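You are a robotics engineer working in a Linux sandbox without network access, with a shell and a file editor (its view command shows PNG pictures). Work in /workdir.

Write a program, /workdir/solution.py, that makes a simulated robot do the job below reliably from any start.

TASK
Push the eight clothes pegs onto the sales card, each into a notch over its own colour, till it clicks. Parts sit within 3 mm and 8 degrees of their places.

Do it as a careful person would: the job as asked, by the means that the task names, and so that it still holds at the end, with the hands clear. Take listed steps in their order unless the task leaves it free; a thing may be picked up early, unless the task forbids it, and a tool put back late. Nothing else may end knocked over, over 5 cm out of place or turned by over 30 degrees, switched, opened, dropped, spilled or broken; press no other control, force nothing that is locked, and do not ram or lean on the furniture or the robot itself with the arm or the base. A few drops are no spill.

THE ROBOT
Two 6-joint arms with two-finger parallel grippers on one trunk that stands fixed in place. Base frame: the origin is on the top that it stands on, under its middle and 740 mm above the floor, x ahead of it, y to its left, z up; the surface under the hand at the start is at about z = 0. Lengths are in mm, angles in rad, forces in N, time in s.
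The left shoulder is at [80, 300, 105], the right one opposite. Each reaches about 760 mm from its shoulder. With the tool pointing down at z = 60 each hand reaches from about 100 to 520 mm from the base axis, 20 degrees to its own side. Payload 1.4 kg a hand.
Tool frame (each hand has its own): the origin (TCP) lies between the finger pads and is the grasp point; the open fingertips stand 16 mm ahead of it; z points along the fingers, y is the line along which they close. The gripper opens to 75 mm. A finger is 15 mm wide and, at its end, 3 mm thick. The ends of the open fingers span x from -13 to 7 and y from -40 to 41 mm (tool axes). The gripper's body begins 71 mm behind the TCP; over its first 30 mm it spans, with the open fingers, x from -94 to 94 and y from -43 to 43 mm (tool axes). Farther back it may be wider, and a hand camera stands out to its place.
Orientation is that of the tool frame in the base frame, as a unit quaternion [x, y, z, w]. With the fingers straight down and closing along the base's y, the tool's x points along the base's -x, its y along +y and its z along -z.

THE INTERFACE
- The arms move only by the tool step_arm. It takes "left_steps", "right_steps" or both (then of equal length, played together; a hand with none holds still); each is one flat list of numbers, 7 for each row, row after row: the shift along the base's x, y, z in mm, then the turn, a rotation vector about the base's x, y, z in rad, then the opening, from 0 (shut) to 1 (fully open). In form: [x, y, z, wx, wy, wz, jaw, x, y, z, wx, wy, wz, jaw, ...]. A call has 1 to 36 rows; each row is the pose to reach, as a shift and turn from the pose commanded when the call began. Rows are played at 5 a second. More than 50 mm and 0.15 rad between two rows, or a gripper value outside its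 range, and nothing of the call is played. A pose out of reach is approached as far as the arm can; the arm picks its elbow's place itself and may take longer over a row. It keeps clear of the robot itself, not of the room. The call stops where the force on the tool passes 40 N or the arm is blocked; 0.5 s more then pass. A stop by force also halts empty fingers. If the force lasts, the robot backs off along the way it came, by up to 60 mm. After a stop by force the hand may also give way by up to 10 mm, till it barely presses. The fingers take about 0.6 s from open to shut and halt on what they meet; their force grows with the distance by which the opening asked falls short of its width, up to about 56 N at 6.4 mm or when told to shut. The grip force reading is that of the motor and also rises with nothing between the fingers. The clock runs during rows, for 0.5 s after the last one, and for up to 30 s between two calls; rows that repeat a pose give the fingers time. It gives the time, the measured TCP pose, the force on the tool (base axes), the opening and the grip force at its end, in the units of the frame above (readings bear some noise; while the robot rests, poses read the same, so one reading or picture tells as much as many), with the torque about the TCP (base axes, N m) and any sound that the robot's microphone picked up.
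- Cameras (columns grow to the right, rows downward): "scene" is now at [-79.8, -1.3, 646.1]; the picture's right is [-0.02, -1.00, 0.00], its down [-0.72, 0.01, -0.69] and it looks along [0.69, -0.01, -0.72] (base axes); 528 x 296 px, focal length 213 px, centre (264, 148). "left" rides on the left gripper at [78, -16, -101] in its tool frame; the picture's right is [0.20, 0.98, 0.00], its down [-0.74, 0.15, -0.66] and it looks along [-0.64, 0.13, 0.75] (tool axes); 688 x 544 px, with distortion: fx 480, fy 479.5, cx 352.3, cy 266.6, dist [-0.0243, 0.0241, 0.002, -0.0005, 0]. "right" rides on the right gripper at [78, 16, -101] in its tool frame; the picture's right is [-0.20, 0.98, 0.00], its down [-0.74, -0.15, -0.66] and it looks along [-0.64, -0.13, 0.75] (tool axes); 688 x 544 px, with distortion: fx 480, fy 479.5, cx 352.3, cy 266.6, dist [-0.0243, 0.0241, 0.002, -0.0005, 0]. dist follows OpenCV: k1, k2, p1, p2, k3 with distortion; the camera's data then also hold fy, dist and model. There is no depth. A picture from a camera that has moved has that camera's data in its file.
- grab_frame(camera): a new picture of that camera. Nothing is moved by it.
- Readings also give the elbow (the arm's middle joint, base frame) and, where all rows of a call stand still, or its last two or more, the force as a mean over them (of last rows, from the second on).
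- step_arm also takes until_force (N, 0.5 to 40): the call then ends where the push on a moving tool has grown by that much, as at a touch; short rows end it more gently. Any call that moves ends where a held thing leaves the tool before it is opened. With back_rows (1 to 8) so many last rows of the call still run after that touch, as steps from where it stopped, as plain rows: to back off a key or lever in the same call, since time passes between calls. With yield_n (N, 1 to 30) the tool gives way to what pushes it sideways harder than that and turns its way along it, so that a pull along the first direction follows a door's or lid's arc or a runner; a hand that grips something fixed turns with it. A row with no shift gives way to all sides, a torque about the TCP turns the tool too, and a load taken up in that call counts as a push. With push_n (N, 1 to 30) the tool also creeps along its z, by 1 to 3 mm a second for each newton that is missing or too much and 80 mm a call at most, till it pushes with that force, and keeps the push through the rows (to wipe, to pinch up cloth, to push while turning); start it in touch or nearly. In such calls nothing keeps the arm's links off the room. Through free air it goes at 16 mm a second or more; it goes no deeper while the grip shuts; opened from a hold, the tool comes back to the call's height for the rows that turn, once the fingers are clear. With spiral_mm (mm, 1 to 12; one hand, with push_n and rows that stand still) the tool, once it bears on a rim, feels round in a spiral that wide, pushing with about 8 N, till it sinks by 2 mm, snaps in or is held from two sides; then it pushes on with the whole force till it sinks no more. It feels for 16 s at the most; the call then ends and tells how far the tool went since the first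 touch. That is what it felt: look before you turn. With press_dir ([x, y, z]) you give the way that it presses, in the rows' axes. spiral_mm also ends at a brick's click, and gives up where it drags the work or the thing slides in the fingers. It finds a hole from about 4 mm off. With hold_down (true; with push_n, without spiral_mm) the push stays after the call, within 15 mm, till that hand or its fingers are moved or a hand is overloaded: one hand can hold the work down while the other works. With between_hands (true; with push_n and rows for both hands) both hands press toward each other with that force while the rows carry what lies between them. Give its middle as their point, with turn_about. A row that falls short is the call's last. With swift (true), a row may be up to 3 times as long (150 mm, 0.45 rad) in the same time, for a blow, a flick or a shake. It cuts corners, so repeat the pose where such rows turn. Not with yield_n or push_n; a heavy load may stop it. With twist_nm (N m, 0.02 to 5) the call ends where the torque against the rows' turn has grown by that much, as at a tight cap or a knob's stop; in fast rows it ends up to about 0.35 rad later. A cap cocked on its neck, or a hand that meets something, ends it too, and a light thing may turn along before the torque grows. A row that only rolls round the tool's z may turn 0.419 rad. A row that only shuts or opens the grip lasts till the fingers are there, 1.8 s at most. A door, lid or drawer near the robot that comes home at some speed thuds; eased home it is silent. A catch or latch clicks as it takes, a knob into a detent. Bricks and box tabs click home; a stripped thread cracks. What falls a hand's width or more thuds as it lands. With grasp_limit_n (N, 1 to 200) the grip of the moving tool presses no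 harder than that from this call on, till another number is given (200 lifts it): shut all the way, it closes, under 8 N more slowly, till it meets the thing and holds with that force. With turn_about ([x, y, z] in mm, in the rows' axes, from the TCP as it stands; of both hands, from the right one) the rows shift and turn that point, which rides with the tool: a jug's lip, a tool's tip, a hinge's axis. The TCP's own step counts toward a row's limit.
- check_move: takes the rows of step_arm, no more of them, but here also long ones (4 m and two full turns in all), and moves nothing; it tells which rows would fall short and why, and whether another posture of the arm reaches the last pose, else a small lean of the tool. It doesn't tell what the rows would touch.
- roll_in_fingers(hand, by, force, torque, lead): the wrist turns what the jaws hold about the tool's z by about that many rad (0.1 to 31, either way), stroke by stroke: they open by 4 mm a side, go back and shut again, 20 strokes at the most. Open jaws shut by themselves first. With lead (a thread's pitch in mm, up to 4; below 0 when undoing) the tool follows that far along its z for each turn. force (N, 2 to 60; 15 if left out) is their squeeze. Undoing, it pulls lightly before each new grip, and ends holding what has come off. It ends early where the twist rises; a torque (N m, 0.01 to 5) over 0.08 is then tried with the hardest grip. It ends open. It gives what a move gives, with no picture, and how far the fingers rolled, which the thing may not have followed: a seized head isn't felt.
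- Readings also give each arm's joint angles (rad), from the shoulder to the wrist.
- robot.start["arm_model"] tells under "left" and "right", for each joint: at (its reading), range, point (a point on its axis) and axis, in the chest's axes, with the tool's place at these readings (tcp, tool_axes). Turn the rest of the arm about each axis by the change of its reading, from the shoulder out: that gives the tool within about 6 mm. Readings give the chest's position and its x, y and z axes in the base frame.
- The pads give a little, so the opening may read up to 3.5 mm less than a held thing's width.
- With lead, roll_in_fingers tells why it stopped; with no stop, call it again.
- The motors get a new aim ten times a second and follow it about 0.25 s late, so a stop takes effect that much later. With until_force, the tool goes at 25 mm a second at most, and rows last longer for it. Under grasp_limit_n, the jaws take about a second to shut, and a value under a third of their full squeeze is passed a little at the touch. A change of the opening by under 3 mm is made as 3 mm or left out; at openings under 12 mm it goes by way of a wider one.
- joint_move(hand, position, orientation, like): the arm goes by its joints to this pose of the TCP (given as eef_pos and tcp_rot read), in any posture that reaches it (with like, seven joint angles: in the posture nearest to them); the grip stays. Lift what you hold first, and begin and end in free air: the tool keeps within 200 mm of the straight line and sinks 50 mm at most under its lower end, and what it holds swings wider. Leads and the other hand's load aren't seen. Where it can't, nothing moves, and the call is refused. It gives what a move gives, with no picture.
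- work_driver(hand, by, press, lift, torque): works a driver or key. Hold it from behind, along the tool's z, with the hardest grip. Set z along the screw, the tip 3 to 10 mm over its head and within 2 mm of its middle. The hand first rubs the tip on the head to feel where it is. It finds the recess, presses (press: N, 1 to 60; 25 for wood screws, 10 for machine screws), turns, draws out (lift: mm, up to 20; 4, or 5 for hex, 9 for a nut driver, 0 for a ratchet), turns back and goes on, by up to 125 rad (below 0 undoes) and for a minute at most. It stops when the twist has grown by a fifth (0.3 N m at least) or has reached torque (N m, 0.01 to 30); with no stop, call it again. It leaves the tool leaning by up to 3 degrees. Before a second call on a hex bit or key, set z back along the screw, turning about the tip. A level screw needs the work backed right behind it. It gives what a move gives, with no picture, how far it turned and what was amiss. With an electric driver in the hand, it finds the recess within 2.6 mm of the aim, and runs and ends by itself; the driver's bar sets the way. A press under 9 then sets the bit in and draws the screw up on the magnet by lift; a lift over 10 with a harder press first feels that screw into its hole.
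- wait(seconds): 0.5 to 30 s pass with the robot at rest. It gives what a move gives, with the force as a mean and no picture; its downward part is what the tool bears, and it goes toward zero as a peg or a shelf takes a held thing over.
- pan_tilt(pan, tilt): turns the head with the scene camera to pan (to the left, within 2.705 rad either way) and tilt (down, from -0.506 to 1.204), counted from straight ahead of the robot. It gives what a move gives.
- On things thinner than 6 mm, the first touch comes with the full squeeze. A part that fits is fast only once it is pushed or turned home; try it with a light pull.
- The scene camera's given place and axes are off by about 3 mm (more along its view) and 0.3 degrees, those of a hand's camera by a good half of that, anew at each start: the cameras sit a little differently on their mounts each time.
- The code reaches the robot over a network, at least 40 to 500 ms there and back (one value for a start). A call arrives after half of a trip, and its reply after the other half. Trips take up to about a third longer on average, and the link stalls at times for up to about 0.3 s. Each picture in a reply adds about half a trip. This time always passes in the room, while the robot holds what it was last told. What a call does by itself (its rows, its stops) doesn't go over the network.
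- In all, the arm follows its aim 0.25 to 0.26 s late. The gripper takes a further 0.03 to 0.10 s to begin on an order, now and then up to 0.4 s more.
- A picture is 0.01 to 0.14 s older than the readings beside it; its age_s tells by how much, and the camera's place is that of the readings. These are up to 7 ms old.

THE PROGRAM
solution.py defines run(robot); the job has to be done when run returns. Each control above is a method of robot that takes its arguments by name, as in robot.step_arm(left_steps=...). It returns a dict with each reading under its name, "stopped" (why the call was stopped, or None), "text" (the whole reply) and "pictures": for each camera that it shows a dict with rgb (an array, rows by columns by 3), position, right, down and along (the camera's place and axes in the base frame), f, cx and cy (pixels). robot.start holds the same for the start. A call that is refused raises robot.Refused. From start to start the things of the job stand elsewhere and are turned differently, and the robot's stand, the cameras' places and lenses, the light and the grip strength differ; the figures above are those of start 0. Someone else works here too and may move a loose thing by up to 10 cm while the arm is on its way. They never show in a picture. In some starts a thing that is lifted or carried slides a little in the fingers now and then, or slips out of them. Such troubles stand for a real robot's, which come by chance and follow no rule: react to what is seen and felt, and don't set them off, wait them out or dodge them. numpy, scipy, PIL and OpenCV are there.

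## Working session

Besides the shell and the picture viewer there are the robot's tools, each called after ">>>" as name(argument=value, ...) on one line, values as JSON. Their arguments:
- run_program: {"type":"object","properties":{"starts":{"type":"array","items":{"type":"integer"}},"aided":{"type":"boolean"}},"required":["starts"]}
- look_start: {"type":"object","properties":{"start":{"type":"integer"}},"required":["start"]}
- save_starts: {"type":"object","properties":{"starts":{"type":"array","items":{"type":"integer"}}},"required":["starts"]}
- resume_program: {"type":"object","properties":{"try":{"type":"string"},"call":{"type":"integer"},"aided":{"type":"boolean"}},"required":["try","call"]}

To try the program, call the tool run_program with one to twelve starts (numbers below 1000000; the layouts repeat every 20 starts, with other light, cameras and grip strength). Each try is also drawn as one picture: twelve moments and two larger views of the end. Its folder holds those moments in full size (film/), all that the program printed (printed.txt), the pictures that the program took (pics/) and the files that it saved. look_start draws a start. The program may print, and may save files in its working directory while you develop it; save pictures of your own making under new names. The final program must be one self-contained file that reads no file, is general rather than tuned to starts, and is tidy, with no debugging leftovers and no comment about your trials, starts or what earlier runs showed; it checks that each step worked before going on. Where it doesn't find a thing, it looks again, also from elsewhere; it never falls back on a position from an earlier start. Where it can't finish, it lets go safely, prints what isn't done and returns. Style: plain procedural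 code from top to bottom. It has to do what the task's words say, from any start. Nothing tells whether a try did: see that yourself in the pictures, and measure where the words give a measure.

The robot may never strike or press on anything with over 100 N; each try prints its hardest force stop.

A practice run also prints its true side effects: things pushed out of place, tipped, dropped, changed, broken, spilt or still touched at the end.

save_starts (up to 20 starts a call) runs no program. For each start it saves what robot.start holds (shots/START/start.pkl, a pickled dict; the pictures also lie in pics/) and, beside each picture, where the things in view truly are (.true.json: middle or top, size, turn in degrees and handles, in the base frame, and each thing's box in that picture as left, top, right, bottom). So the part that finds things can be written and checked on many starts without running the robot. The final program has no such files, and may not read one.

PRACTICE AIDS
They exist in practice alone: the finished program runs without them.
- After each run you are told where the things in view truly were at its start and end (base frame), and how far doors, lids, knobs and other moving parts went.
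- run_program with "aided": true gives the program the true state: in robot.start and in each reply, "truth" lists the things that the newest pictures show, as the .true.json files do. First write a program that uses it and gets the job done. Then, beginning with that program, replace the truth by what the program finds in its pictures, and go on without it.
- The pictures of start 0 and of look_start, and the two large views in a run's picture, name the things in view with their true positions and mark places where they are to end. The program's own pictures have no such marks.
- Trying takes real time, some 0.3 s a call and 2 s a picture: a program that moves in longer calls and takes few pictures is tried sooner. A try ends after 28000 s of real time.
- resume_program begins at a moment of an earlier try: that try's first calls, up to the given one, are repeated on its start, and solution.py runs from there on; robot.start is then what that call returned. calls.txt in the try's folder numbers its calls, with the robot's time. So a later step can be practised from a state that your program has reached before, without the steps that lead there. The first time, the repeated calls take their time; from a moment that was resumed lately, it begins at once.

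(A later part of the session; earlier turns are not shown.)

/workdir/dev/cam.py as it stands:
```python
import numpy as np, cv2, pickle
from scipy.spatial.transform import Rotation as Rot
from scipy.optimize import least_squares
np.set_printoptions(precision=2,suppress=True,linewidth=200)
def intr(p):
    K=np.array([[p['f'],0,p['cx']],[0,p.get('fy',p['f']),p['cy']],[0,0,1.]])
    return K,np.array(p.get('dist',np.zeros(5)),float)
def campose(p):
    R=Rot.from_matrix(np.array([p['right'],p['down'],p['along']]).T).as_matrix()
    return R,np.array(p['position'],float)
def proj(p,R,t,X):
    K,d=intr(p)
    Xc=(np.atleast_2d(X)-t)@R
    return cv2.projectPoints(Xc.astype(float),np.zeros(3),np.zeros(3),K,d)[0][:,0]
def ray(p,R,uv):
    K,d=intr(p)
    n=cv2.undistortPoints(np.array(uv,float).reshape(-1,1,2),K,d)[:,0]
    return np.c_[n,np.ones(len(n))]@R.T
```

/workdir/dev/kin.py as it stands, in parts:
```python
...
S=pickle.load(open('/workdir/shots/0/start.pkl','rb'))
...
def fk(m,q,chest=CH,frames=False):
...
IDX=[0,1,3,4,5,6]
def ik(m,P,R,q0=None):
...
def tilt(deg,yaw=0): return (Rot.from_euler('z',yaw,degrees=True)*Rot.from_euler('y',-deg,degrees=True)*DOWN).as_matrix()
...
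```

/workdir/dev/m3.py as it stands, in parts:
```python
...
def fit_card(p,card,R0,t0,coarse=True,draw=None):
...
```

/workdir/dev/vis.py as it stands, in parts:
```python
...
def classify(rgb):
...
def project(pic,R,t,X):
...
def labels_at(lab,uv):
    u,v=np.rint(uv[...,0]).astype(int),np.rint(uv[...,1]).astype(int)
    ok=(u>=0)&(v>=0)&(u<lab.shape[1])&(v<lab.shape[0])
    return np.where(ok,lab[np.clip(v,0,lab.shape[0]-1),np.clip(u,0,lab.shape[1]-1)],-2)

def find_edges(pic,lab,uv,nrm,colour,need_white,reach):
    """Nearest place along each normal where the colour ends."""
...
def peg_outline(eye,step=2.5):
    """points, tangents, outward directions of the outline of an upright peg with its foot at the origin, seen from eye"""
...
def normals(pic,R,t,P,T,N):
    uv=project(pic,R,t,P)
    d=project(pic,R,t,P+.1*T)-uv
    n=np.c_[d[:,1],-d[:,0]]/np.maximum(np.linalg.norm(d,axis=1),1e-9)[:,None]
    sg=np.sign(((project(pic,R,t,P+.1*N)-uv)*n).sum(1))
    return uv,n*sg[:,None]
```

```bash
cd /workdir; cat > dev/m4.py <<'E'
import sys; sys.path.insert(0,'/workdir/dev')
from m3 import *
from kin import fk,IDX
def fit_rack(p,pegs,cols,R0,t0):
    lab=classify(p['rgb'])
    feet=np.array([(x,y,6.) for x,y in pegs])
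    def model(t):
        o=[peg_outline(t-f) for f in feet]
        P=np.concatenate([a[0]+f for a,f in zip(o,feet)]);T=np.concatenate([a[1] for a in o]);N=np.concatenate([a[2] for a in o]);C=np.concatenate([np.full(len(a[0]),c) for a,c in zip(o,cols)])
        k=P[:,2]>27
        return P[k],T[k],N[k],C[k]
    P,T,N,C=model(t0)
    uv,n=normals(p,R0,t0,P,T,N)
    g=np.array(np.meshgrid(np.arange(-20,21,10),np.arange(-30,31,2),np.arange(-30,31,2))).reshape(3,-1).T
    sc=[]
    for ch in np.array_split(g,10):
        u=project(p,R0,t0,P[None]-ch[:,None])
        a=labels_at(lab,u-7*n);b=labels_at(lab,u+7*n)
        sc.append(((a==C)&(b!=C)&(b!=-2)).sum(1))
    sc=np.concatenate(sc);t0=t0+g[sc.argmax()]
    x=np.zeros(6);c0=feet.mean(0)+[0,0,60]
    def pose(x):
        D=Rot.from_rotvec(x[:3]).as_matrix();return D@R0,D@(t0-c0)+c0+x[3:]
    for reach in (14,10,6,4,3):
        P,T,N,C=model(pose(x)[1])
        uv,n=normals(p,*pose(x),P,T,N)
        e,ok=find_edges(p,lab,uv,n,C,np.zeros(len(C),bool),reach)
        f=lambda x:np.r_[((project(p,*pose(x),P[ok])-e[ok])*n[ok]).sum(1),x[:3]/.1*.3,x[3:]/20*.3]
        s=least_squares(f,x,loss='cauchy',f_scale=reach/6);x=s.x
    r=s.fun[:-6]
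    cov=np.linalg.inv(s.jac.T@s.jac)*.3**2
    return (*pose(x),ok.sum(),np.median(abs(r)),np.sqrt(np.diag(cov))*[57,57,57,1,1,1])
if __name__=='__main__':
  data={}
  for s in (0,3,6):
    log=pickle.load(open(f'/workdir/runs/006_start{s}/log.pkl','rb'))
    fine,start,card=pickle.load(open(f'/workdir/runs/006_start{s}/fine.pkl','rb'))
    for i,(c,r,g) in enumerate(log):
        p=g['pictures'][c];R0,t0=campose(p)
        if i%15<4:
            sg=1 if c=='left' else -1
            R,t,n,m,sd=fit_rack(p,[(card[0]-20,card[1]+sg*y) for y in (192,234,276,318)],[2,0,3,2] if sg>0 else [1,0,1,3],R0,t0)
        else: R,t,n,m,sd=fit_card(p,card,R0,t0)
        D=R@R0.T;tcp=D@(np.array(r[c+'_eef_pos'])-t0)+t
        print(s,i,c,np.array(r[c+'_eef_pos']),'n',n,round(m,2),'rot',np.degrees(Rot.from_matrix(D).as_rotvec()),'tcp',tcp-r[c+'_eef_pos'],sd.max().round(2))
        data.setdefault((s,c),[]).append(dict(q=r[c+'_joint angles'],D=D,dp=tcp-r[c+'_eef_pos'],sd=sd,m=start['arm_model'][c],rack=i%15<4))
  pickle.dump(data,open('/workdir/dev/cal.pkl','wb'))
E
python dev/m4.py
```

```text
0 0 left [240.6 317.4 114.1] n 117 0.19 rot [-1.12  1.9   1.56] tcp [ 1.87 -1.58 -5.34] 0.15
0 1 left [238.  254.8 109.3] n 178 0.18 rot [0.04 1.97 1.6 ] tcp [ 1.54  3.64 -6.07] 0.1
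0 2 left [240.2 192.7 111.8] n 161 0.24 rot [0.87 2.42 1.32] tcp [ 2.93  7.28 -5.99] 0.11
0 3 left [210.4 253.6 149.5] n 177 0.18 rot [0.28 1.95 1.29] tcp [ 1.19  3.56 -6.33] 0.16
0 4 left [229.4  94.2 179.8] n 176 0.11 rot [2.42 1.41 1.83] tcp [ 5.22  8.95 -7.08] 0.07
0 5 left [260.6  92.7 153.5] n 119 0.1 rot [2.13 1.55 1.54] tcp [ 4.01  8.22 -7.12] 0.08
0 6 left [259.9  42.1 147.2] n 211 0.09 rot [2.55 1.36 1.8 ] tcp [ 5.75  9.72 -8.17] 0.04
0 7 left [231.   39.3 176.6] n 264 0.08 rot [2.7  1.15 1.76] tcp [ 6.32  9.62 -8.49] 0.04
0 8 left [229.3 -19.3 173.7] n 335 0.08 rot [2.87 0.93 1.74] tcp [ 7.65 10.49 -9.7 ] 0.04
0 9 left [259.3 -20.9 152.1] n 301 0.09 rot [2.73 1.07 1.52] tcp [ 5.69  9.69 -9.65] 0.03
0 10 left [250.3  -0.8 148.3] n 322 0.08 rot [2.88 1.24 1.67] tcp [ 5.09  9.18 -8.34] 0.03
0 11 left [220.6  20.1 133.8] n 297 0.1 rot [2.73 0.87 1.65] tcp [ 8.43 11.65 -8.86] 0.05
0 12 left [253.8  30.7 151.1] n 245 0.08 rot [2.56 1.26 1.51] tcp [ 5.13  9.1  -8.7 ] 0.04
0 13 left [254.7  29.6 149.3] n 248 0.08 rot [2.59 1.24 1.53] tcp [ 5.08  9.25 -8.52] 0.04
0 14 left [254.7  29.6 149.3] n 249 0.08 rot [2.56 1.24 1.55] tcp [ 5.59  9.47 -8.51] 0.04
0 15 right [ 239.5 -318.   112.3] n 119 0.2 rot [ 2.74  0.7  -0.91] tcp [ 1.92  4.23 -2.66] 0.15
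0 16 right [ 238.9 -254.7  109.7] n 189 0.21 rot [ 2.22  1.26 -1.02] tcp [ 0.44  1.31 -3.5 ] 0.1
0 17 right [ 239.7 -192.7  111.9] n 147 0.24 rot [ 1.68  2.57 -0.73] tcp [ 0.05 -1.44 -3.89] 0.11
0 18 right [ 211.6 -254.6  149.7] n 189 0.17 rot [ 2.03  1.58 -0.74] tcp [-0.15  1.96 -3.98] 0.16
0 19 right [229.6 -95.1 178.8] n 210 0.06 rot [ 0.23  2.65 -1.4 ] tcp [ 1.48 -3.7  -4.94] 0.06
0 20 right [260.5 -93.5 153.1] n 145 0.06 rot [ 0.52  2.54 -1.02] tcp [ 0.8  -3.01 -5.24] 0.06
0 21 right [260.2 -40.7 148.6] n 237 0.08 rot [ 0.14  2.59 -1.39] tcp [ 2.53 -4.94 -5.94] 0.04
0 22 right [230.4 -39.4 176.4] n 293 0.08 rot [-0.15  2.7  -1.48] tcp [ 2.53 -4.73 -6.16] 0.04
0 23 right [229.9  19.4 172.8] n 349 0.08 rot [-0.41  2.68 -1.52] tcp [ 3.87 -5.84 -6.88] 0.04
0 24 right [259.   20.1 152.9] n 319 0.09 rot [-0.22  2.57 -1.19] tcp [ 2.27 -4.93 -7.11] 0.03
0 25 right [250.4   1.  148.5] n 347 0.09 rot [-0.13  2.57 -1.49] tcp [ 1.82 -4.14 -5.52] 0.03
0 26 right [220.9 -20.1 133.4] n 307 0.1 rot [-0.43  2.76 -1.32] tcp [ 3.73 -6.37 -7.13] 0.05
0 27 right [253.1 -30.3 150.5] n 269 0.08 rot [-0.02  2.59 -1.18] tcp [ 1.42 -4.1  -6.16] 0.04
0 28 right [254.8 -31.1 150.9] n 262 0.09 rot [-0.03  2.59 -1.39] tcp [ 2.52 -5.16 -5.96] 0.04
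0 29 right [255.3 -29.9 150.1] n 262 0.09 rot [-0.02  2.59 -1.39] tcp [ 2.57 -5.08 -6.3 ] 0.04
3 0 left [290.5 268.7 113.4] n 125 0.18 rot [ 1.99 -0.2  -1.62] tcp [-0.28  0.64 -1.34] 0.14
3 1 left [289.3 205.6 109.6] n 174 0.21 rot [ 2.13 -0.57 -1.72] tcp [ 0.79  2.25 -1.39] 0.11
3 2 left [290.7 140.2 112.6] n 153 0.23 rot [ 2.12 -0.43 -1.93] tcp [ 1.65  3.44 -1.43] 0.11
3 3 left [260.7 204.3 150.2] n 171 0.16 rot [ 2.18 -0.61 -1.86] tcp [ 0.81  2.11 -1.59] 0.18
3 4 left [280.7  45.3 180.6] n 181 0.1 rot [ 2.63 -0.81 -1.59] tcp [ 3.32  2.78 -1.85] 0.07
3 5 left [309.2  43.2 153.2] n 129 0.11 rot [ 2.62 -0.79 -1.82] tcp [ 2.15  1.82 -1.94] 0.1
3 6 left [309.3  -9.4 148.3] n 226 0.09 rot [ 2.62 -0.89 -1.72] tcp [ 3.7   3.14 -2.76] 0.04
3 7 left [280.2  -9.9 176.2] n 293 0.09 rot [ 2.63 -0.89 -1.75] tcp [ 4.03  2.44 -3.15] 0.04
3 8 left [281.6 -70.1 174. ] n 338 0.08 rot [ 2.69 -1.01 -1.73] tcp [ 4.58  2.65 -3.44] 0.04
3 9 left [309.2 -69.8 150.9] n 289 0.09 rot [ 2.67 -1.   -1.95] tcp [ 2.9   1.96 -3.19] 0.04
3 10 left [299.4 -50.7 149.6] n 348 0.09 rot [ 2.36 -0.96 -2.12] tcp [ 3.    1.87 -3.59] 0.03
3 11 left [271.  -28.9 130.6] n 318 0.09 rot [ 2.91 -0.98 -1.59] tcp [ 4.78  3.82 -2.89] 0.05
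3 12 left [304.1 -20.5 153.8] n 249 0.09 rot [ 2.64 -0.97 -1.89] tcp [ 2.32  2.02 -2.57] 0.04
3 13 left [304.8 -20.6 150.3] n 258 0.09 rot [ 2.7  -0.93 -1.85] tcp [ 2.96  2.38 -3.06] 0.04
3 14 left [304.9 -21.2 151.9] n 252 0.1 rot [ 2.69 -0.93 -1.79] tcp [ 3.34  2.62 -3.01] 0.04
3 15 right [ 291.5 -368.5  113.8] n 122 0.18 rot [-0.06 -1.89  0.52] tcp [-1.3  -0.33  2.65] 0.16
3 16 right [ 288.8 -306.4  109.9] n 180 0.17 rot [ 0.46 -1.86  0.48] tcp [-1.78 -0.55  2.23] 0.12
3 17 right [ 287.6 -242.3  110. ] n 148 0.25 rot [ 1.01 -0.84  0.88] tcp [-2.11  0.63  2.56] 0.13
3 18 right [ 260.5 -303.3  149.2] n 185 0.16 rot [ 0.49 -1.59  0.7 ] tcp [-1.43  0.56  1.98] 0.17
3 19 right [ 280.2 -144.4  179.5] n 200 0.07 rot [ 0.92 -0.49  0.41] tcp [-2.7   2.34  1.53] 0.06
3 20 right [ 309.7 -143.1  152.2] n 148 0.08 rot [ 0.91 -0.67  0.74] tcp [-3.13  2.93  1.77] 0.07
3 21 right [309.8 -92.  149.3] n 243 0.07 rot [ 0.92 -0.46  0.4 ] tcp [-2.55  2.36  1.08] 0.04
3 22 right [282.4 -89.1 176.1] n 300 0.06 rot [ 0.92 -0.27  0.41] tcp [-2.96  2.36  1.03] 0.04
3 23 right [279.5 -31.1 173.2] n 347 0.08 rot [ 0.91 -0.08  0.41] tcp [-3.17  2.74  0.53] 0.04
3 24 right [310.  -27.3 152.6] n 307 0.07 rot [ 0.87 -0.24  0.66] tcp [-4.07  3.51  0.92] 0.03
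3 25 right [300.3 -50.5 146.7] n 346 0.07 rot [ 0.94 -0.4   0.59] tcp [-3.12  3.22  0.83] 0.03
3 26 right [270.4 -69.6 134.7] n 341 0.09 rot [0.85 0.03 0.45] tcp [-3.4   2.53  0.8 ] 0.05
3 27 right [301.1 -81.7 149.9] n 298 0.08 rot [ 0.94 -0.37  0.66] tcp [-3.86  3.24  1.18] 0.04
3 28 right [304.  -83.4 150.5] n 276 0.08 rot [ 0.91 -0.4   0.43] tcp [-2.68  2.16  1.31] 0.04
3 29 right [303.5 -81.8 147.6] n 281 0.08 rot [ 0.9  -0.37  0.42] tcp [-2.84  2.25  0.77] 0.04
6 0 left [238.5 267.6 112. ] n 131 0.16 rot [-0.75 -0.87 -1.23] tcp [-3.22 -0.04  1.66] 0.15
6 1 left [238.5 206.5 108.9] n 179 0.19 rot [-0.63 -0.62 -1.03] tcp [-3.67  1.52  1.09] 0.11
6 2 left [241.1 141.1 113.1] n 157 0.21 rot [-0.63  0.48 -1.31] tcp [-3.9   1.92  0.94] 0.12
6 3 left [212.1 201.4 149.3] n 184 0.15 rot [-0.55 -0.34 -1.32] tcp [-5.03  0.6   0.64] 0.17
6 4 left [230.1  45.9 179.7] n 216 0.1 rot [ 0.09  0.33 -0.76] tcp [-3.67  1.75 -0.37] 0.06
6 5 left [259.2  43.4 153.7] n 154 0.08 rot [ 0.03  0.2  -1.05] tcp [-4.45  1.3  -0.18] 0.07
6 6 left [261.7  -7.8 147.5] n 243 0.11 rot [ 0.15  0.29 -0.76] tcp [-2.7   2.5  -0.76] 0.04
6 7 left [230.4 -11.8 175.9] n 321 0.11 rot [ 0.26  0.41 -0.77] tcp [-3.35  2.18 -1.41] 0.04
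6 8 left [229.4 -68.7 175.7] n 352 0.09 rot [ 0.44  0.45 -0.72] tcp [-2.35  2.29 -2.17] 0.04
6 9 left [259.9 -72.1 152.7] n 312 0.11 rot [ 0.35  0.36 -0.98] tcp [-3.81  1.43 -2.08] 0.03
6 10 left [250.6 -51.6 145.1] n 348 0.09 rot [ 0.06  0.31 -0.93] tcp [-3.01  1.27 -1.54] 0.03
6 11 left [220.  -29.  134.4] n 332 0.14 rot [ 0.56  0.39 -0.75] tcp [-2.9   2.92 -2.43] 0.05
6 12 left [252.9 -18.7 150.8] n 296 0.12 rot [ 0.21  0.33 -1.03] tcp [-4.4   1.31 -1.42] 0.04
6 13 left [254.7 -19.9 150.2] n 290 0.1 rot [ 0.24  0.35 -0.97] tcp [-3.93  1.58 -1.52] 0.04
6 14 left [253.9 -18.5 147.9] n 296 0.11 rot [ 0.24  0.33 -0.98] tcp [-3.84  1.91 -1.24] 0.04
6 15 right [ 239.4 -367.6  112.1] n 116 0.15 rot [ 1.29 -0.79 -1.71] tcp [-1.28  1.    0.94] 0.16
6 16 right [ 239.5 -304.2  111.4] n 186 0.21 rot [ 1.27 -0.73 -1.72] tcp [-1.77 -0.17  0.43] 0.12
6 17 right [ 238.5 -241.3  110.9] n 152 0.22 rot [ 1.13  0.13 -1.43] tcp [-1.93 -0.98  0.32] 0.11
6 18 right [ 210.8 -304.9  150.1] n 186 0.14 rot [ 1.19 -0.64 -1.53] tcp [-1.57  0.32  0.25] 0.16
6 19 right [ 229.9 -145.7  180.3] n 188 0.07 rot [ 0.36  0.06 -1.79] tcp [-1.87 -1.23 -0.17] 0.06
6 20 right [ 260.  -144.6  153.1] n 134 0.08 rot [ 0.49 -0.04 -1.46] tcp [-2.43 -0.7  -0.06] 0.08
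6 21 right [259.2 -90.5 146.9] n 242 0.07 rot [ 0.21  0.02 -1.8 ] tcp [-1.66 -2.11 -0.54] 0.04
6 22 right [230.4 -88.5 179.3] n 285 0.07 rot [ 0.12  0.04 -1.8 ] tcp [-1.51 -1.56 -0.97] 0.05
6 23 right [229.  -31.6 170.3] n 351 0.07 rot [ 0.01  0.04 -1.8 ] tcp [-1.11 -2.11 -1.71] 0.04
6 24 right [261.5 -27.9 153.2] n 304 0.08 rot [ 0.08 -0.02 -1.53] tcp [-2.21 -1.56 -1.38] 0.03
6 25 right [248.8 -49.8 148.3] n 342 0.07 rot [-0.12 -0.06 -1.73] tcp [-1.43 -1.21 -0.83] 0.03
6 26 right [222.9 -70.  134.5] n 325 0.08 rot [ 0.18  0.01 -1.66] tcp [-1.36 -2.73 -1.91] 0.05
6 27 right [251.7 -80.9 148.5] n 272 0.07 rot [ 0.18 -0.   -1.54] tcp [-2.26 -1.2  -0.79] 0.04
6 28 right [253.3 -81.3 149.4] n 263 0.08 rot [ 0.16 -0.04 -1.82] tcp [-1.52 -2.36 -0.87] 0.04
6 29 right [253.9 -81.1 147.7] n 266 0.07 rot [ 0.16 -0.02 -1.77] tcp [-1.53 -2.07 -0.88] 0.04
```

```bash
cd /workdir; python - <<'E'
import pickle,numpy as np
np.set_printoptions(precision=1,suppress=True,linewidth=200)
fine,start,card=pickle.load(open('/workdir/runs/006_start3/fine.pkl','rb'))
c=np.zeros(3);p0=np.array(fine[0][3]['left_eef_pos']);q0=np.array(fine[0][3]['left_joint angles'])
for h,ax,d,r in fine[:72]:
    c[ax]+=d
    print(c,np.array(r[h+'_eef_pos'])-p0,(np.array(r[h+'_joint angles'])-q0)[[0,1,3,4,5,6]]*1000,r[h+'_mean force'] if h+'_mean force' in r else '')
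E
```

```text
[1. 0. 0.] [0. 0. 0.] [0. 0. 0. 0. 0. 0.] 
[2. 0. 0.] [1.4 0.  0. ] [-2.  3. -5.  0.  0. -3.] 
[3. 0. 0.] [2.2 0.2 0.4] [-3.  3. -6. -1.  0. -5.] 
[4. 0. 0.] [4.1 0.  0.6] [ -7.  10. -17.   2.  -2.  -9.] 
[5. 0. 0.] [ 5.1 -0.8  0.7] [ -9.  16. -24.   4.  -2.  -9.] 
[6. 0. 0.] [ 6.2 -0.9  0.3] [-14.  17. -27.   4. -10. -10.] 
[5. 0. 0.] [ 5.7 -0.9 -0.1] [-12.  17. -26.   4. -10. -10.] 
[4. 0. 0.] [ 4.7 -0.8 -0.8] [-10.  17. -22.   4. -10. -10.] 
[3. 0. 0.] [ 4.8 -0.7 -0.9] [-12.  17. -22.   4. -10. -10.] 
[2. 0. 0.] [ 3.1 -0.1 -2.5] [ -9.  16. -13.   4. -10.  -9.] 
[1. 0. 0.] [ 2.5  0.4 -3.3] [ -9.  12.  -6.   0. -10.  -7.] 
[0. 0. 0.] [ 1.4 -0.1 -3.4] [ -5.  12.  -5.   0. -10.  -5.] 
[-1.  0.  0.] [ 0.7 -0.4 -2.4] [ -3.   9.  -5.   0. -10.  -3.] 
[-2.  0.  0.] [ 0.3 -0.7 -2.4] [ -3.   9.  -5.   0. -10.  -3.] 
[-3.  0.  0.] [-1.3 -0.1 -3. ] [  0.   3.   4.   0. -10.   0.] 
[-4.  0.  0.] [-2.3 -0.1 -2.5] [  2.   2.   6.   0. -10.   2.] 
[-5.  0.  0.] [-3.3 -0.8 -2.3] [  4.   0.   7.   0. -10.   3.] 
[-6.  0.  0.] [-5.2 -1.  -2.3] [  9.  -4.  11.   0. -10.   9.] 
[-5.  0.  0.] [-4.6 -0.7 -2. ] [  7.  -4.  11.   0. -10.   7.] 
[-4.  0.  0.] [-4.6 -0.7 -2.1] [  7.  -4.  11.   0. -10.   7.] 
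[-3.  0.  0.] [-3.4 -0.4 -1.3] [  4.  -4.   9.   0. -10.   7.] 
[-2.  0.  0.] [-2.6 -1.5  1.2] [  4.  -2.  -1.   4. -10.   7.] 
[-1.  0.  0.] [-2.3 -1.2  1.1] [  2.  -2.  -1.   4. -10.   5.] 
[0. 0. 0.] [-1.2 -0.4  0.7] [  0.  -2.  -3.   4. -10.   3.] 
[0. 1. 0.] [-0.2 -0.7  0.9] [ -2.   0.  -5.   4. -10.   2.] 
[0. 2. 0.] [ 0.  -0.3  0.4] [ -3.   0.  -3.   2. -10.   0.] 
[0. 3. 0.] [ 0.2  1.4 -1.8] [ -5.   0.   4.  -1. -10.  -2.] 
[0. 4. 0.] [-0.8  3.  -2.7] [ -5.  -5.  16.  -5. -10.  -2.] 
[0. 5. 0.] [-0.8  2.9 -2.7] [ -5.  -5.  16.  -5. -10.  -2.] 
[0. 6. 0.] [ 0.1  4.7 -2.6] [-10. -11.  23.  -7. -10.  -5.] 
[0. 5. 0.] [ 0.   4.6 -2.7] [ -9. -11.  23.  -7. -10.  -5.] 
[0. 4. 0.] [ 0.2  4.2 -2.2] [ -9. -11.  21.  -7. -10.  -5.] 
[0. 3. 0.] [ 0.   4.1 -2.1] [ -9. -11.  21.  -8. -10.  -5.] 
[0. 2. 0.] [0.2 2.2 0.2] [ -7.  -9.  11.  -5. -10.  -5.] 
[0. 1. 0.] [0.4 1.7 0.2] [ -5.  -7.   7.  -5. -10.  -5.] 
[0. 0. 0.] [1.4 0.4 0.2] [ -5.   0.  -1.  -3. -10.  -5.] 
[ 0. -1.  0.] [ 2.  -0.1  1.4] [ -7.   3. -12.   4. -10.  -5.] 
[ 0. -2.  0.] [ 0.8 -0.7  1.2] [ -3.   5. -12.   6. -10.  -3.] 
[ 0. -3.  0.] [ 1.3 -2.   1.3] [ -3.  10. -20.   7. -10.  -2.] 
[ 0. -4.  0.] [ 1.6 -2.3  0. ] [ -3.  12. -20.   7. -10.  -2.] 
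[ 0. -5.  0.] [ 1.2 -3.5  0. ] [  0.  17. -24.   7. -10.   0.] 
[ 0. -6.  0.] [ 0.9 -5.1 -0.3] [  2.  21. -31.   9. -10.   2.] 
[ 0. -5.  0.] [ 0.9 -4.7 -0.8] [  2.  21. -27.   9. -10.   2.] 
[ 0. -4.  0.] [ 1.  -4.6 -0.8] [  2.  21. -29.   9. -10.   2.] 
[ 0. -3.  0.] [ 1.  -3.7 -2. ] [  0.  21. -24.   9. -10.   2.] 
[ 0. -2.  0.] [ 0.6 -3.3 -2.8] [  0.  21. -20.   7. -10.   2.] 
[ 0. -1.  0.] [ 0.  -1.8 -2.9] [  0.  16. -12.   6. -10.   2.] 
[0. 0. 0.] [-0.5 -0.5 -2.8] [ -2.   9.  -3.   4. -10.   2.] 
[0. 0. 1.] [-0.1 -0.3 -2.4] [ -2.   9.  -5.   4. -10.   0.] 
[0. 0. 2.] [-0.2 -0.7 -1.9] [ -2.   9.  -6.   6. -10.   0.] 
[0. 0. 3.] [-0.3 -0.5 -0.9] [ -2.   9. -12.   9. -10.   0.] 
[0. 0. 4.] [-0.3 -0.9  2. ] [ -2.   9. -22.  16. -10.   0.] 
[0. 0. 5.] [-0.3 -0.9  1.9] [ -2.   9. -22.  16. -10.   0.] 
[0. 0. 6.] [ 0.  -0.8  3.8] [ -2.   9. -31.  23. -10.   0.] 
[0. 0. 5.] [-0.1 -0.7  3.9] [ -2.   9. -31.  23. -10.   0.] 
[0. 0. 4.] [ 0.1 -1.2  3.8] [ -2.   9. -31.  21. -10.   0.] 
[0. 0. 3.] [ 0.1 -1.4  2.8] [ -2.   9. -26.  16. -10.   0.] 
[0. 0. 2.] [ 0.1 -1.4  2.8] [ -2.   9. -26.  16. -10.   0.] 
[0. 0. 1.] [ 0.  -1.1  1. ] [ -2.   9. -19.  11. -10.   0.] 
[0. 0. 0.] [ 0.  -1.4  0. ] [ -2.   9. -15.   9. -10.   0.] 
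[ 0.  0. -1.] [ 0.1 -1.4 -1.3] [ -2.   9. -10.   4. -10.   0.] 
[ 0.  0. -2.] [ 0.3 -0.6 -3.8] [ -3.   9.   2.  -3. -10.   0.] 
[ 0.  0. -3.] [-0.1 -1.2 -4.3] [ -2.   9.   4.  -7. -10.   0.] 
[ 0.  0. -4.] [ 0.2 -0.6 -5.9] [ -3.   7.  13. -12. -10.   0.] 
[ 0.  0. -5.] [ 0.  -0.4 -7.3] [ -2.   5.  21. -19. -10.   0.] 
[ 0.  0. -6.] [-0.1 -0.5 -8.2] [ -2.   5.  25. -22. -10.   0.] 
[ 0.  0. -5.] [-0.2  0.  -8. ] [ -2.   3.  27. -21. -10.   0.] 
[ 0.  0. -4.] [-0.2 -0.1 -7.4] [ -2.   2.  25. -21. -10.   0.] 
[ 0.  0. -3.] [-0.3 -0.1 -7.5] [ -2.   3.  23. -19. -10.   0.] 
[ 0.  0. -2.] [-0.1 -0.6 -4.5] [ -2.   3.  13. -12. -10.   0.] 
[ 0.  0. -1.] [-0.3 -0.5 -3.2] [ -2.   3.   7.  -7. -10.   0.] 
[0. 0. 0.] [-0.4 -1.1 -1.2] [  0.   3.   0.  -3. -10.   0.] 
```

```bash
cd /workdir; cat > dev/m5.py <<'E'
import sys; sys.path.insert(0,'/workdir/dev')
from cam import *
from kin import fk,IDX
data=pickle.load(open('/workdir/dev/cal.pkl','rb'))
def jac(m,q):
    P,R,pts,ax=fk(m,q,frames=True)
    J=np.array([np.r_[ax[i],np.cross(ax[i],P-pts[i])] for i in IDX]).T
    lever=np.array([np.cross(pts[6]-pts[i],[0,0,-1.])@ax[i] for i in (1,3)])/300
    M=np.r_[np.zeros((3,3)),R]
    return np.c_[J,M,J[:,[1,2]]*lever]
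for key,L in data.items():
    A=[jac(d['m'],d['q']) for d in L]
    b=[np.r_[Rot.from_matrix(d['D']).as_rotvec(),d['dp']] for d in L]
    W=[np.r_[np.ones(3)/np.radians(.4 if d['rack'] else .15),np.ones(3)/.6] for d in L]
    pr=np.r_[np.full(6,1/.03),np.full(3,1/1.5),np.full(2,1/.01)]
    AA=np.r_[np.concatenate([a*w[:,None] for a,w in zip(A,W)]),np.diag(pr)];bb=np.r_[np.concatenate([x*w for x,w in zip(b,W)]),np.zeros(len(pr))]
    x=np.linalg.lstsq(AA,bb,rcond=None)[0]
    print(key,'off',np.degrees(x[:6]),'mount',x[6:9],'sag',np.degrees(x[9:]))
    res=np.array([(y-a@x)*[57.3,57.3,57.3,1,1,1] for a,y in zip(A,b)])
    print(res[:4]);print(' card rms',res[4:].std(0))
E
python dev/m5.py
```

```text
(0, 'left') off [ 0.15 -0.28  1.5   2.19  0.61  1.76] mount [-9.46  1.06  5.31] sag [ 0.92 -1.05]
[[-0.72 -0.99 -0.16  2.08 -1.41  0.96]
 [-0.65 -0.64 -0.11  1.05 -0.39  0.16]
 [-0.61  0.27 -0.36  0.78  0.28  0.33]
 [-0.56 -0.49 -0.41 -0.07 -1.13 -0.41]]
 card rms [0.09 0.09 0.12 0.5  0.53 0.99]
(0, 'right') off [-0.94 -0.44  0.97  1.03 -2.13  0.89] mount [-5.02 -1.16  3.57] sag [ 0.77 -0.72]
[[ 0.31 -0.33  0.04  0.9   0.95  0.93]
 [ 0.32 -0.5  -0.02  0.52  0.16  0.32]
 [ 0.42  0.32  0.35  0.25 -0.19  0.27]
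 [ 0.24 -0.25  0.25  0.08  0.89 -0.16]]
 card rms [0.05 0.11 0.12 0.56 0.51 0.49]
(3, 'left') off [ 0.3  -1.    0.58  0.66  1.82 -2.07] mount [-2.21 -4.39  2.19] sag [ 0.81 -0.25]
[[-0.54 -0.5  -0.09  0.43 -1.29  0.42]
 [-0.45 -0.41 -0.14  0.23 -0.42  0.24]
 [-0.45  0.08 -0.28 -0.05  0.49  0.17]
 [-0.37 -0.28 -0.26 -0.15 -0.86 -0.12]]
 card rms [0.07 0.09 0.09 0.58 0.59 0.51]
(3, 'right') off [-0.1  -0.9   0.17 -0.98 -0.56 -0.5 ] mount [ 4.4  -0.34 -2.23] sag [ 0.75 -0.06]
[[ 0.   -0.55 -0.04 -0.17  0.33  0.51]
 [ 0.17 -0.56 -0.09 -0.52 -0.9   0.07]
 [ 0.35  0.23  0.31 -0.37 -0.78  0.51]
 [ 0.18 -0.24  0.13  0.09  0.03 -0.2 ]]
 card rms [0.04 0.1  0.12 0.45 0.43 0.24]
(6, 'left') off [-0.14 -1.49  0.68 -0.14 -0.42 -1.03] mount [ 2.83  0.63 -0.73] sag [ 1.18 -0.42]
[[-0.6  -0.23 -0.25  0.39 -0.79  0.9 ]
 [-0.33 -0.26 -0.07  0.12  0.42  0.33]
 [-0.38  0.55 -0.37 -0.02  0.44  0.31]
 [-0.18 -0.01 -0.37 -0.82 -0.81  0.03]]
 card rms [0.09 0.07 0.12 0.6  0.49 0.38]
(6, 'right') off [ 0.28 -1.1   0.8   0.14  0.29  2.05] mount [-0.52 -1.78 -0.75] sag [ 1.12 -0.4 ]
[[ 0.74 -0.97  0.01  0.6   0.19  0.93]
 [ 0.77 -0.78  0.    0.24 -0.09  0.37]
 [ 0.64  0.18  0.28  0.   -0.07  0.22]
 [ 0.69 -0.57  0.19  0.55  0.54  0.2 ]]
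 card rms [0.12 0.09 0.13 0.33 0.51 0.52]
```

```bash
cd /workdir; cat > dev/m6.py <<'E'
import sys; sys.path.insert(0,'/workdir/dev')
from cam import *
rows=[]
for h,tips in (('left',((212,168),(489,216))),('right',((213,218),(486,170)))):
    row=[[],[]]
    for s in range(20):
        d=pickle.load(open(f'/workdir/shots/{s}/start.pkl','rb'))
        p=d['pictures'][h]
        Rt=Rot.from_quat(d[h+'_tcp_rot']).as_matrix();R,t=campose(p)
        if s<4: print(h,s,Rt.T@(t-d[h+'_eef_pos']),(Rt.T@R).T.ravel(),p['f'],p['cx'],p['cy'],p['dist'])
        for k,(u,v) in enumerate(tips):
            c=p['rgb'][v-25:v+25,u-20:u+20,::-1].copy()
            c=cv2.resize((255*(c/255.)**.6).astype(np.uint8),None,fx=2,fy=2);cv2.drawMarker(c,(40,50),(0,0,255),0,6);row[k].append(c)
    rows+=[np.hstack(r) for r in row]
cv2.imwrite('/tmp/a.png',np.vstack(rows))
E
python dev/m6.py
```

```text
left 0 [  77.94  -16.31 -101.05] [ 0.2   0.98 -0.   -0.74  0.15 -0.66 -0.64  0.13  0.75] 480.0 352.3 266.6 [-0.02  0.02  0.   -0.    0.  ]
left 1 [  77.86  -16.21 -100.75] [ 0.2   0.98 -0.   -0.74  0.15 -0.66 -0.64  0.13  0.75] 480.0 352.3 266.6 [-0.02  0.02  0.   -0.    0.  ]
left 2 [  77.88  -16.65 -101.09] [ 0.2   0.98  0.   -0.74  0.15 -0.66 -0.64  0.13  0.76] 480.0 352.3 266.6 [-0.02  0.02  0.   -0.    0.  ]
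left 3 [  77.68  -16.36 -101.1 ] [ 0.2   0.98 -0.   -0.74  0.15 -0.65 -0.64  0.13  0.76] 480.0 352.3 266.6 [-0.02  0.02  0.   -0.    0.  ]
right 0 [  78.66   16.96 -100.92] [-0.2   0.98  0.   -0.74 -0.15 -0.66 -0.64 -0.13  0.75] 480.0 352.3 266.6 [-0.02  0.02  0.   -0.    0.  ]
right 1 [  78.41   16.82 -101.03] [-0.2   0.98 -0.   -0.74 -0.15 -0.66 -0.64 -0.13  0.75] 480.0 352.3 266.6 [-0.02  0.02  0.   -0.    0.  ]
right 2 [  78.87   17.11 -100.86] [-0.2   0.98  0.   -0.74 -0.15 -0.66 -0.64 -0.14  0.75] 480.0 352.3 266.6 [-0.02  0.02  0.   -0.    0.  ]
right 3 [  78.58   17.06 -101.12] [-0.21  0.98  0.   -0.74 -0.15 -0.66 -0.64 -0.13  0.76] 480.0 352.3 266.6 [-0.02  0.02  0.   -0.    0.  ]
```

View /tmp/a.png

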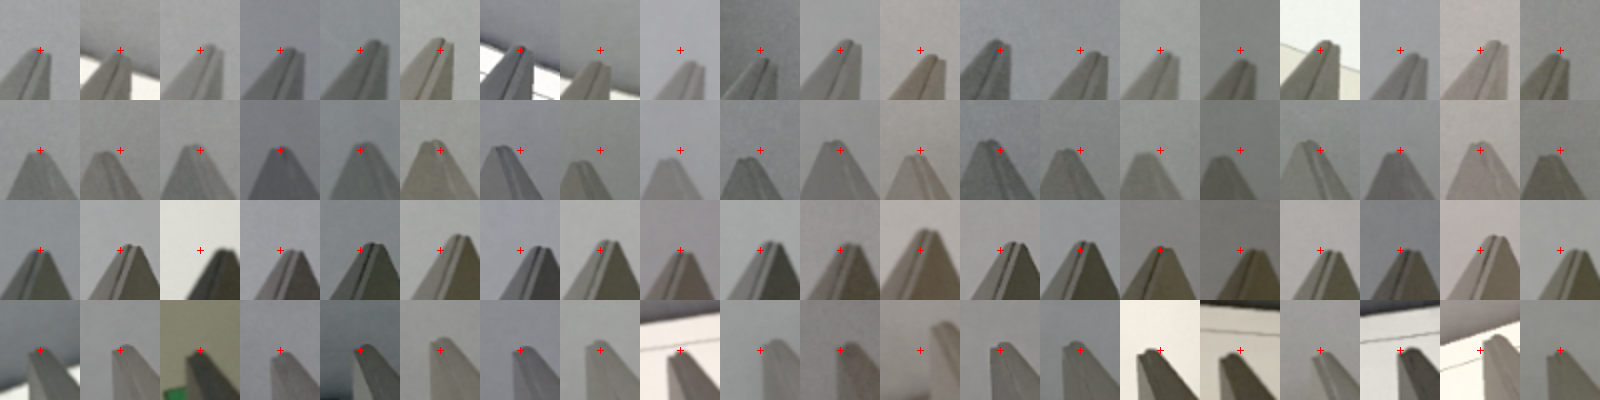

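```bash
cd /workdir; cat > dev/m7.py <<'E'
import sys; sys.path.insert(0,'/workdir/dev')
from kin import *
np.set_printoptions(precision=2,suppress=True,linewidth=200)
def mg(h,P,t):
    q,e,m=ik(S['arm_model'][h],np.array(P,float),tilt(t))
    return m.min() if e<1 else -9
for cx,cy in [(210,-100),(260,50),(260,0),(260,-100),(310,0),(310,-50),(310,-100),(310,-150),(210,50),(310,50),(210,-150)]:
    print('card',cx,cy)
    for t in (22,30):
        for h in ('left','right'):
            print('  ',t,h[0],'slots',np.array([min(mg(h,(cx,cy+(3.5-k)*27,182),t),mg(h,(cx-30,cy+(3.5-k)*27,182),t)) for k in range(8)]),'pegs',np.array([min(mg(h,(cx-20,cy+y,165),t),mg(h,(cx-20,cy+y,68),t)) for y in (318,276,234,192,-192,-234,-276,-318)]))
E
python dev/m7.py
```

```text
card 210 -100
   22 l slots [ 0.08  0.05 -0.01 -0.09 -0.33 -9.   -9.   -9.  ] pegs [ 0.19  0.2   0.21  0.22 -9.   -9.   -9.   -9.  ]
   22 r slots [0.1  0.12 0.13 0.13 0.13 0.13 0.12 0.11] pegs [-9.   -9.   -9.   -0.01  0.19  0.19  0.19  0.2 ]
   30 l slots [ 0.12  0.09  0.04 -0.03 -0.15 -9.   -9.   -9.  ] pegs [ 0.24  0.24  0.25  0.26 -9.   -9.   -9.   -9.  ]
   30 r slots [0.13 0.15 0.16 0.17 0.16 0.16 0.15 0.14] pegs [-9.   -9.   -0.16  0.05  0.26  0.25  0.24  0.24]
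card 260 50
   22 l slots [0.22 0.22 0.21 0.19 0.17 0.14 0.1  0.05] pegs [ 0.31  0.31  0.31  0.31 -9.   -9.   -9.   -9.  ]
   22 r slots [-9.   -9.   -0.15 -0.01  0.07  0.12  0.15  0.18] pegs [-9.   -9.   -9.   -9.    0.3   0.31  0.31  0.31]
   30 l slots [0.3  0.29 0.28 0.27 0.24 0.22 0.18 0.13] pegs [ 0.4  0.4  0.4  0.4 -9.  -9.  -9.  -9. ]
   30 r slots [-9.   -9.   -0.    0.09  0.15  0.19  0.23  0.25] pegs [-9.   -9.   -9.   -9.    0.38  0.39  0.4   0.4 ]
card 260 0
   22 l slots [ 0.21  0.2   0.18  0.15  0.11  0.06 -0.02 -0.19] pegs [ 0.31  0.31  0.31  0.31 -9.   -9.   -9.   -9.  ]
   22 r slots [-0.19 -0.02  0.06  0.11  0.15  0.18  0.2   0.21] pegs [-9.   -9.   -9.   -9.    0.31  0.31  0.31  0.31]
   30 l slots [ 0.28  0.27  0.25  0.22  0.19  0.14  0.08 -0.02] pegs [ 0.4   0.4   0.4   0.39 -9.   -9.   -9.   -9.  ]
   30 r slots [-0.02  0.08  0.14  0.19  0.22  0.25  0.27  0.28] pegs [-9.   -9.   -9.   -9.    0.39  0.4   0.4   0.4 ]
card 260 -100
   22 l slots [ 0.12  0.08  0.01 -0.12 -9.   -9.   -9.   -9.  ] pegs [ 0.31  0.31  0.3   0.29 -9.   -9.   -9.   -9.  ]
   22 r slots [0.14 0.17 0.19 0.21 0.22 0.22 0.22 0.22] pegs [-9.   -9.   -9.   -0.01  0.31  0.31  0.31  0.31]
   30 l slots [ 0.2   0.15  0.1   0.01 -0.18 -9.   -9.   -9.  ] pegs [ 0.39  0.39  0.38  0.37 -9.   -9.   -9.   -9.  ]
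   30 r slots [0.21 0.24 0.26 0.28 0.29 0.29 0.3  0.3 ] pegs [-9.   -9.   -0.24  0.09  0.4   0.4   0.39  0.39]
card 310 0
   22 l slots [ 0.26  0.24  0.21  0.17  0.11  0.03 -0.1  -9.  ] pegs [ 0.39  0.39  0.39  0.38 -9.   -9.   -9.   -9.  ]
   22 r slots [-9.   -0.1   0.04  0.12  0.17  0.21  0.24  0.26] pegs [-9.   -9.   -9.   -9.    0.38  0.39  0.39  0.39]
   30 l slots [ 0.37  0.34  0.32  0.28  0.24  0.18  0.09 -0.08] pegs [ 0.51  0.51  0.51  0.5  -9.   -9.   -9.   -9.  ]
   30 r slots [-0.08  0.09  0.18  0.24  0.28  0.32  0.34  0.37] pegs [-9.   -9.   -9.   -9.    0.5   0.51  0.51  0.51]
card 310 -50
   22 l slots [ 0.21  0.18  0.12  0.05 -0.07 -9.   -9.   -9.  ] pegs [ 0.39  0.39  0.38  0.36 -9.   -9.   -9.   -9.  ]
   22 r slots [0.02 0.11 0.16 0.2  0.23 0.26 0.27 0.29] pegs [-9.   -9.   -9.   -9.    0.39  0.39  0.39  0.39]
   30 l slots [ 0.32  0.29  0.24  0.19  0.11 -0.04 -9.   -9.  ] pegs [ 0.51  0.51  0.49  0.48 -9.   -9.   -9.   -9.  ]
   30 r slots [0.17 0.23 0.28 0.31 0.34 0.36 0.38 0.4 ] pegs [-9.   -9.   -9.   -9.    0.51  0.51  0.51  0.51]
card 310 -100
   22 l slots [ 0.13  0.06 -0.05 -9.   -9.   -9.   -9.   -9.  ] pegs [ 0.38  0.37  0.36  0.33 -9.   -9.   -9.   -9.  ]
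   22 r slots [0.16 0.2  0.23 0.25 0.27 0.29 0.3  0.3 ] pegs [-9.   -9.   -9.   -0.09  0.39  0.39  0.39  0.38]
   30 l slots [ 0.25  0.2   0.13 -0.01 -9.   -9.   -9.   -9.  ] pegs [ 0.5   0.49  0.47  0.45 -9.   -9.   -9.   -9.  ]
   30 r slots [0.27 0.31 0.34 0.36 0.38 0.39 0.41 0.42] pegs [-9.   -9.   -9.    0.1   0.51  0.51  0.5   0.49]
card 310 -150
   22 l slots [-0.03 -9.   -9.   -9.   -9.   -9.   -9.   -9.  ] pegs [ 0.37  0.36  0.33  0.29 -9.   -9.   -9.   -9.  ]
   22 r slots [0.23 0.25 0.27 0.28 0.29 0.3  0.31 0.31] pegs [-9.   -9.   -0.03  0.13  0.39  0.38  0.37  0.36]
   30 l slots [ 0.14  0.02 -9.   -9.   -9.   -9.   -9.   -9.  ] pegs [ 0.49  0.47  0.44  0.4  -9.   -9.   -9.   -9.  ]
   30 r slots [0.33 0.36 0.38 0.39 0.4  0.41 0.42 0.43] pegs [-9.   -9.    0.13  0.26  0.51  0.5   0.49  0.47]
card 210 50
   22 l slots [0.13 0.13 0.13 0.13 0.12 0.1  0.07 0.02] pegs [ 0.19  0.19  0.19  0.19 -9.   -9.   -9.   -9.  ]
   22 r slots [-9.   -9.   -0.1  -0.02  0.04  0.08  0.11  0.12] pegs [-9.   -9.   -9.   -9.    0.21  0.2   0.19  0.19]
   30 l slots [0.16 0.16 0.17 0.16 0.15 0.14 0.11 0.07] pegs [ 0.24  0.25  0.26  0.24 -0.3  -9.   -9.   -9.  ]
   30 r slots [-9.   -0.18 -0.05  0.03  0.08  0.12  0.14  0.16] pegs [-9.   -9.   -9.   -9.    0.25  0.24  0.24  0.25]
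card 310 50
   22 l slots [0.29 0.27 0.26 0.23 0.2  0.16 0.1  0.02] pegs [ 0.39  0.39  0.39  0.39 -9.   -9.   -9.   -9.  ]
   22 r slots [-9.   -9.   -9.   -0.07  0.05  0.12  0.18  0.21] pegs [-9.   -9.   -9.   -9.    0.36  0.38  0.39  0.39]
   30 l slots [0.4  0.38 0.36 0.34 0.31 0.28 0.23 0.17] pegs [ 0.51  0.51  0.51  0.51 -9.   -9.   -9.   -9.  ]
   30 r slots [-9.   -9.   -0.04  0.11  0.19  0.24  0.29  0.32] pegs [-9.   -9.   -9.   -9.    0.48  0.49  0.51  0.51]
card 210 -150
   22 l slots [ 0.   -0.07 -0.24 -9.   -9.   -9.   -9.   -9.  ] pegs [ 0.2   0.21  0.22  0.2  -9.   -9.   -9.   -9.  ]
   22 r slots [0.13 0.13 0.13 0.13 0.12 0.11 0.11 0.1 ] pegs [-9.   -0.2   0.02  0.11  0.19  0.19  0.2   0.21]
   30 l slots [ 0.05 -0.02 -0.13 -9.   -9.   -9.   -9.   -9.  ] pegs [ 0.24  0.25  0.26  0.24 -9.   -9.   -9.   -9.  ]
   30 r slots [0.16 0.17 0.16 0.16 0.15 0.14 0.14 0.15] pegs [-9.   -0.1   0.07  0.16  0.25  0.24  0.24  0.25]
```

>>> save_starts(starts=[20,21,22,23,24,25,26,27,28,29,30,31,32,33,34,35,36,37,38,39])

```text
shots/20: start.pkl, pics/000_scene.true.json, pics/000_right.true.json, pics/000_left.true.json
shots/21: start.pkl, pics/000_scene.true.json, pics/000_right.true.json, pics/000_left.true.json
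shots/22: start.pkl, pics/000_scene.true.json, pics/000_right.true.json, pics/000_left.true.json
shots/23: start.pkl, pics/000_scene.true.json, pics/000_right.true.json, pics/000_left.true.json
shots/24: start.pkl, pics/000_scene.true.json, pics/000_right.true.json, pics/000_left.true.json
shots/25: start.pkl, pics/000_scene.true.json, pics/000_right.true.json, pics/000_left.true.json
shots/26: start.pkl, pics/000_scene.true.json, pics/000_right.true.json, pics/000_left.true.json
shots/27: start.pkl, pics/000_scene.true.json, pics/000_right.true.json, pics/000_left.true.json
shots/28: start.pkl, pics/000_scene.true.json, pics/000_right.true.json, pics/000_left.true.json
shots/29: start.pkl, pics/000_scene.true.json, pics/000_right.true.json, pics/000_left.true.json
shots/30: start.pkl, pics/000_scene.true.json, pics/000_right.true.json, pics/000_left.true.json
shots/31: start.pkl, pics/000_scene.true.json, pics/000_right.true.json, pics/000_left.true.json
shots/32: start.pkl, pics/000_scene.true.json, pics/000_right.true.json, pics/000_left.true.json
shots/33: start.pkl, pics/000_scene.true.json, pics/000_right.true.json, pics/000_left.true.json
shots/34: start.pkl, pics/000_scene.true.json, pics/000_right.true.json, pics/000_left.true.json
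shots/35: start.pkl, pics/000_scene.true.json, pics/000_right.true.json, pics/000_left.true.json
shots/36: start.pkl, pics/000_scene.true.json, pics/000_right.true.json, pics/000_left.true.json
shots/37: start.pkl, pics/000_scene.true.json, pics/000_right.true.json, pics/000_left.true.json
shots/38: start.pkl, pics/000_scene.true.json, pics/000_right.true.json, pics/000_left.true.json
shots/39: start.pkl, pics/000_scene.true.json, pics/000_right.true.json, pics/000_left.true.json
```

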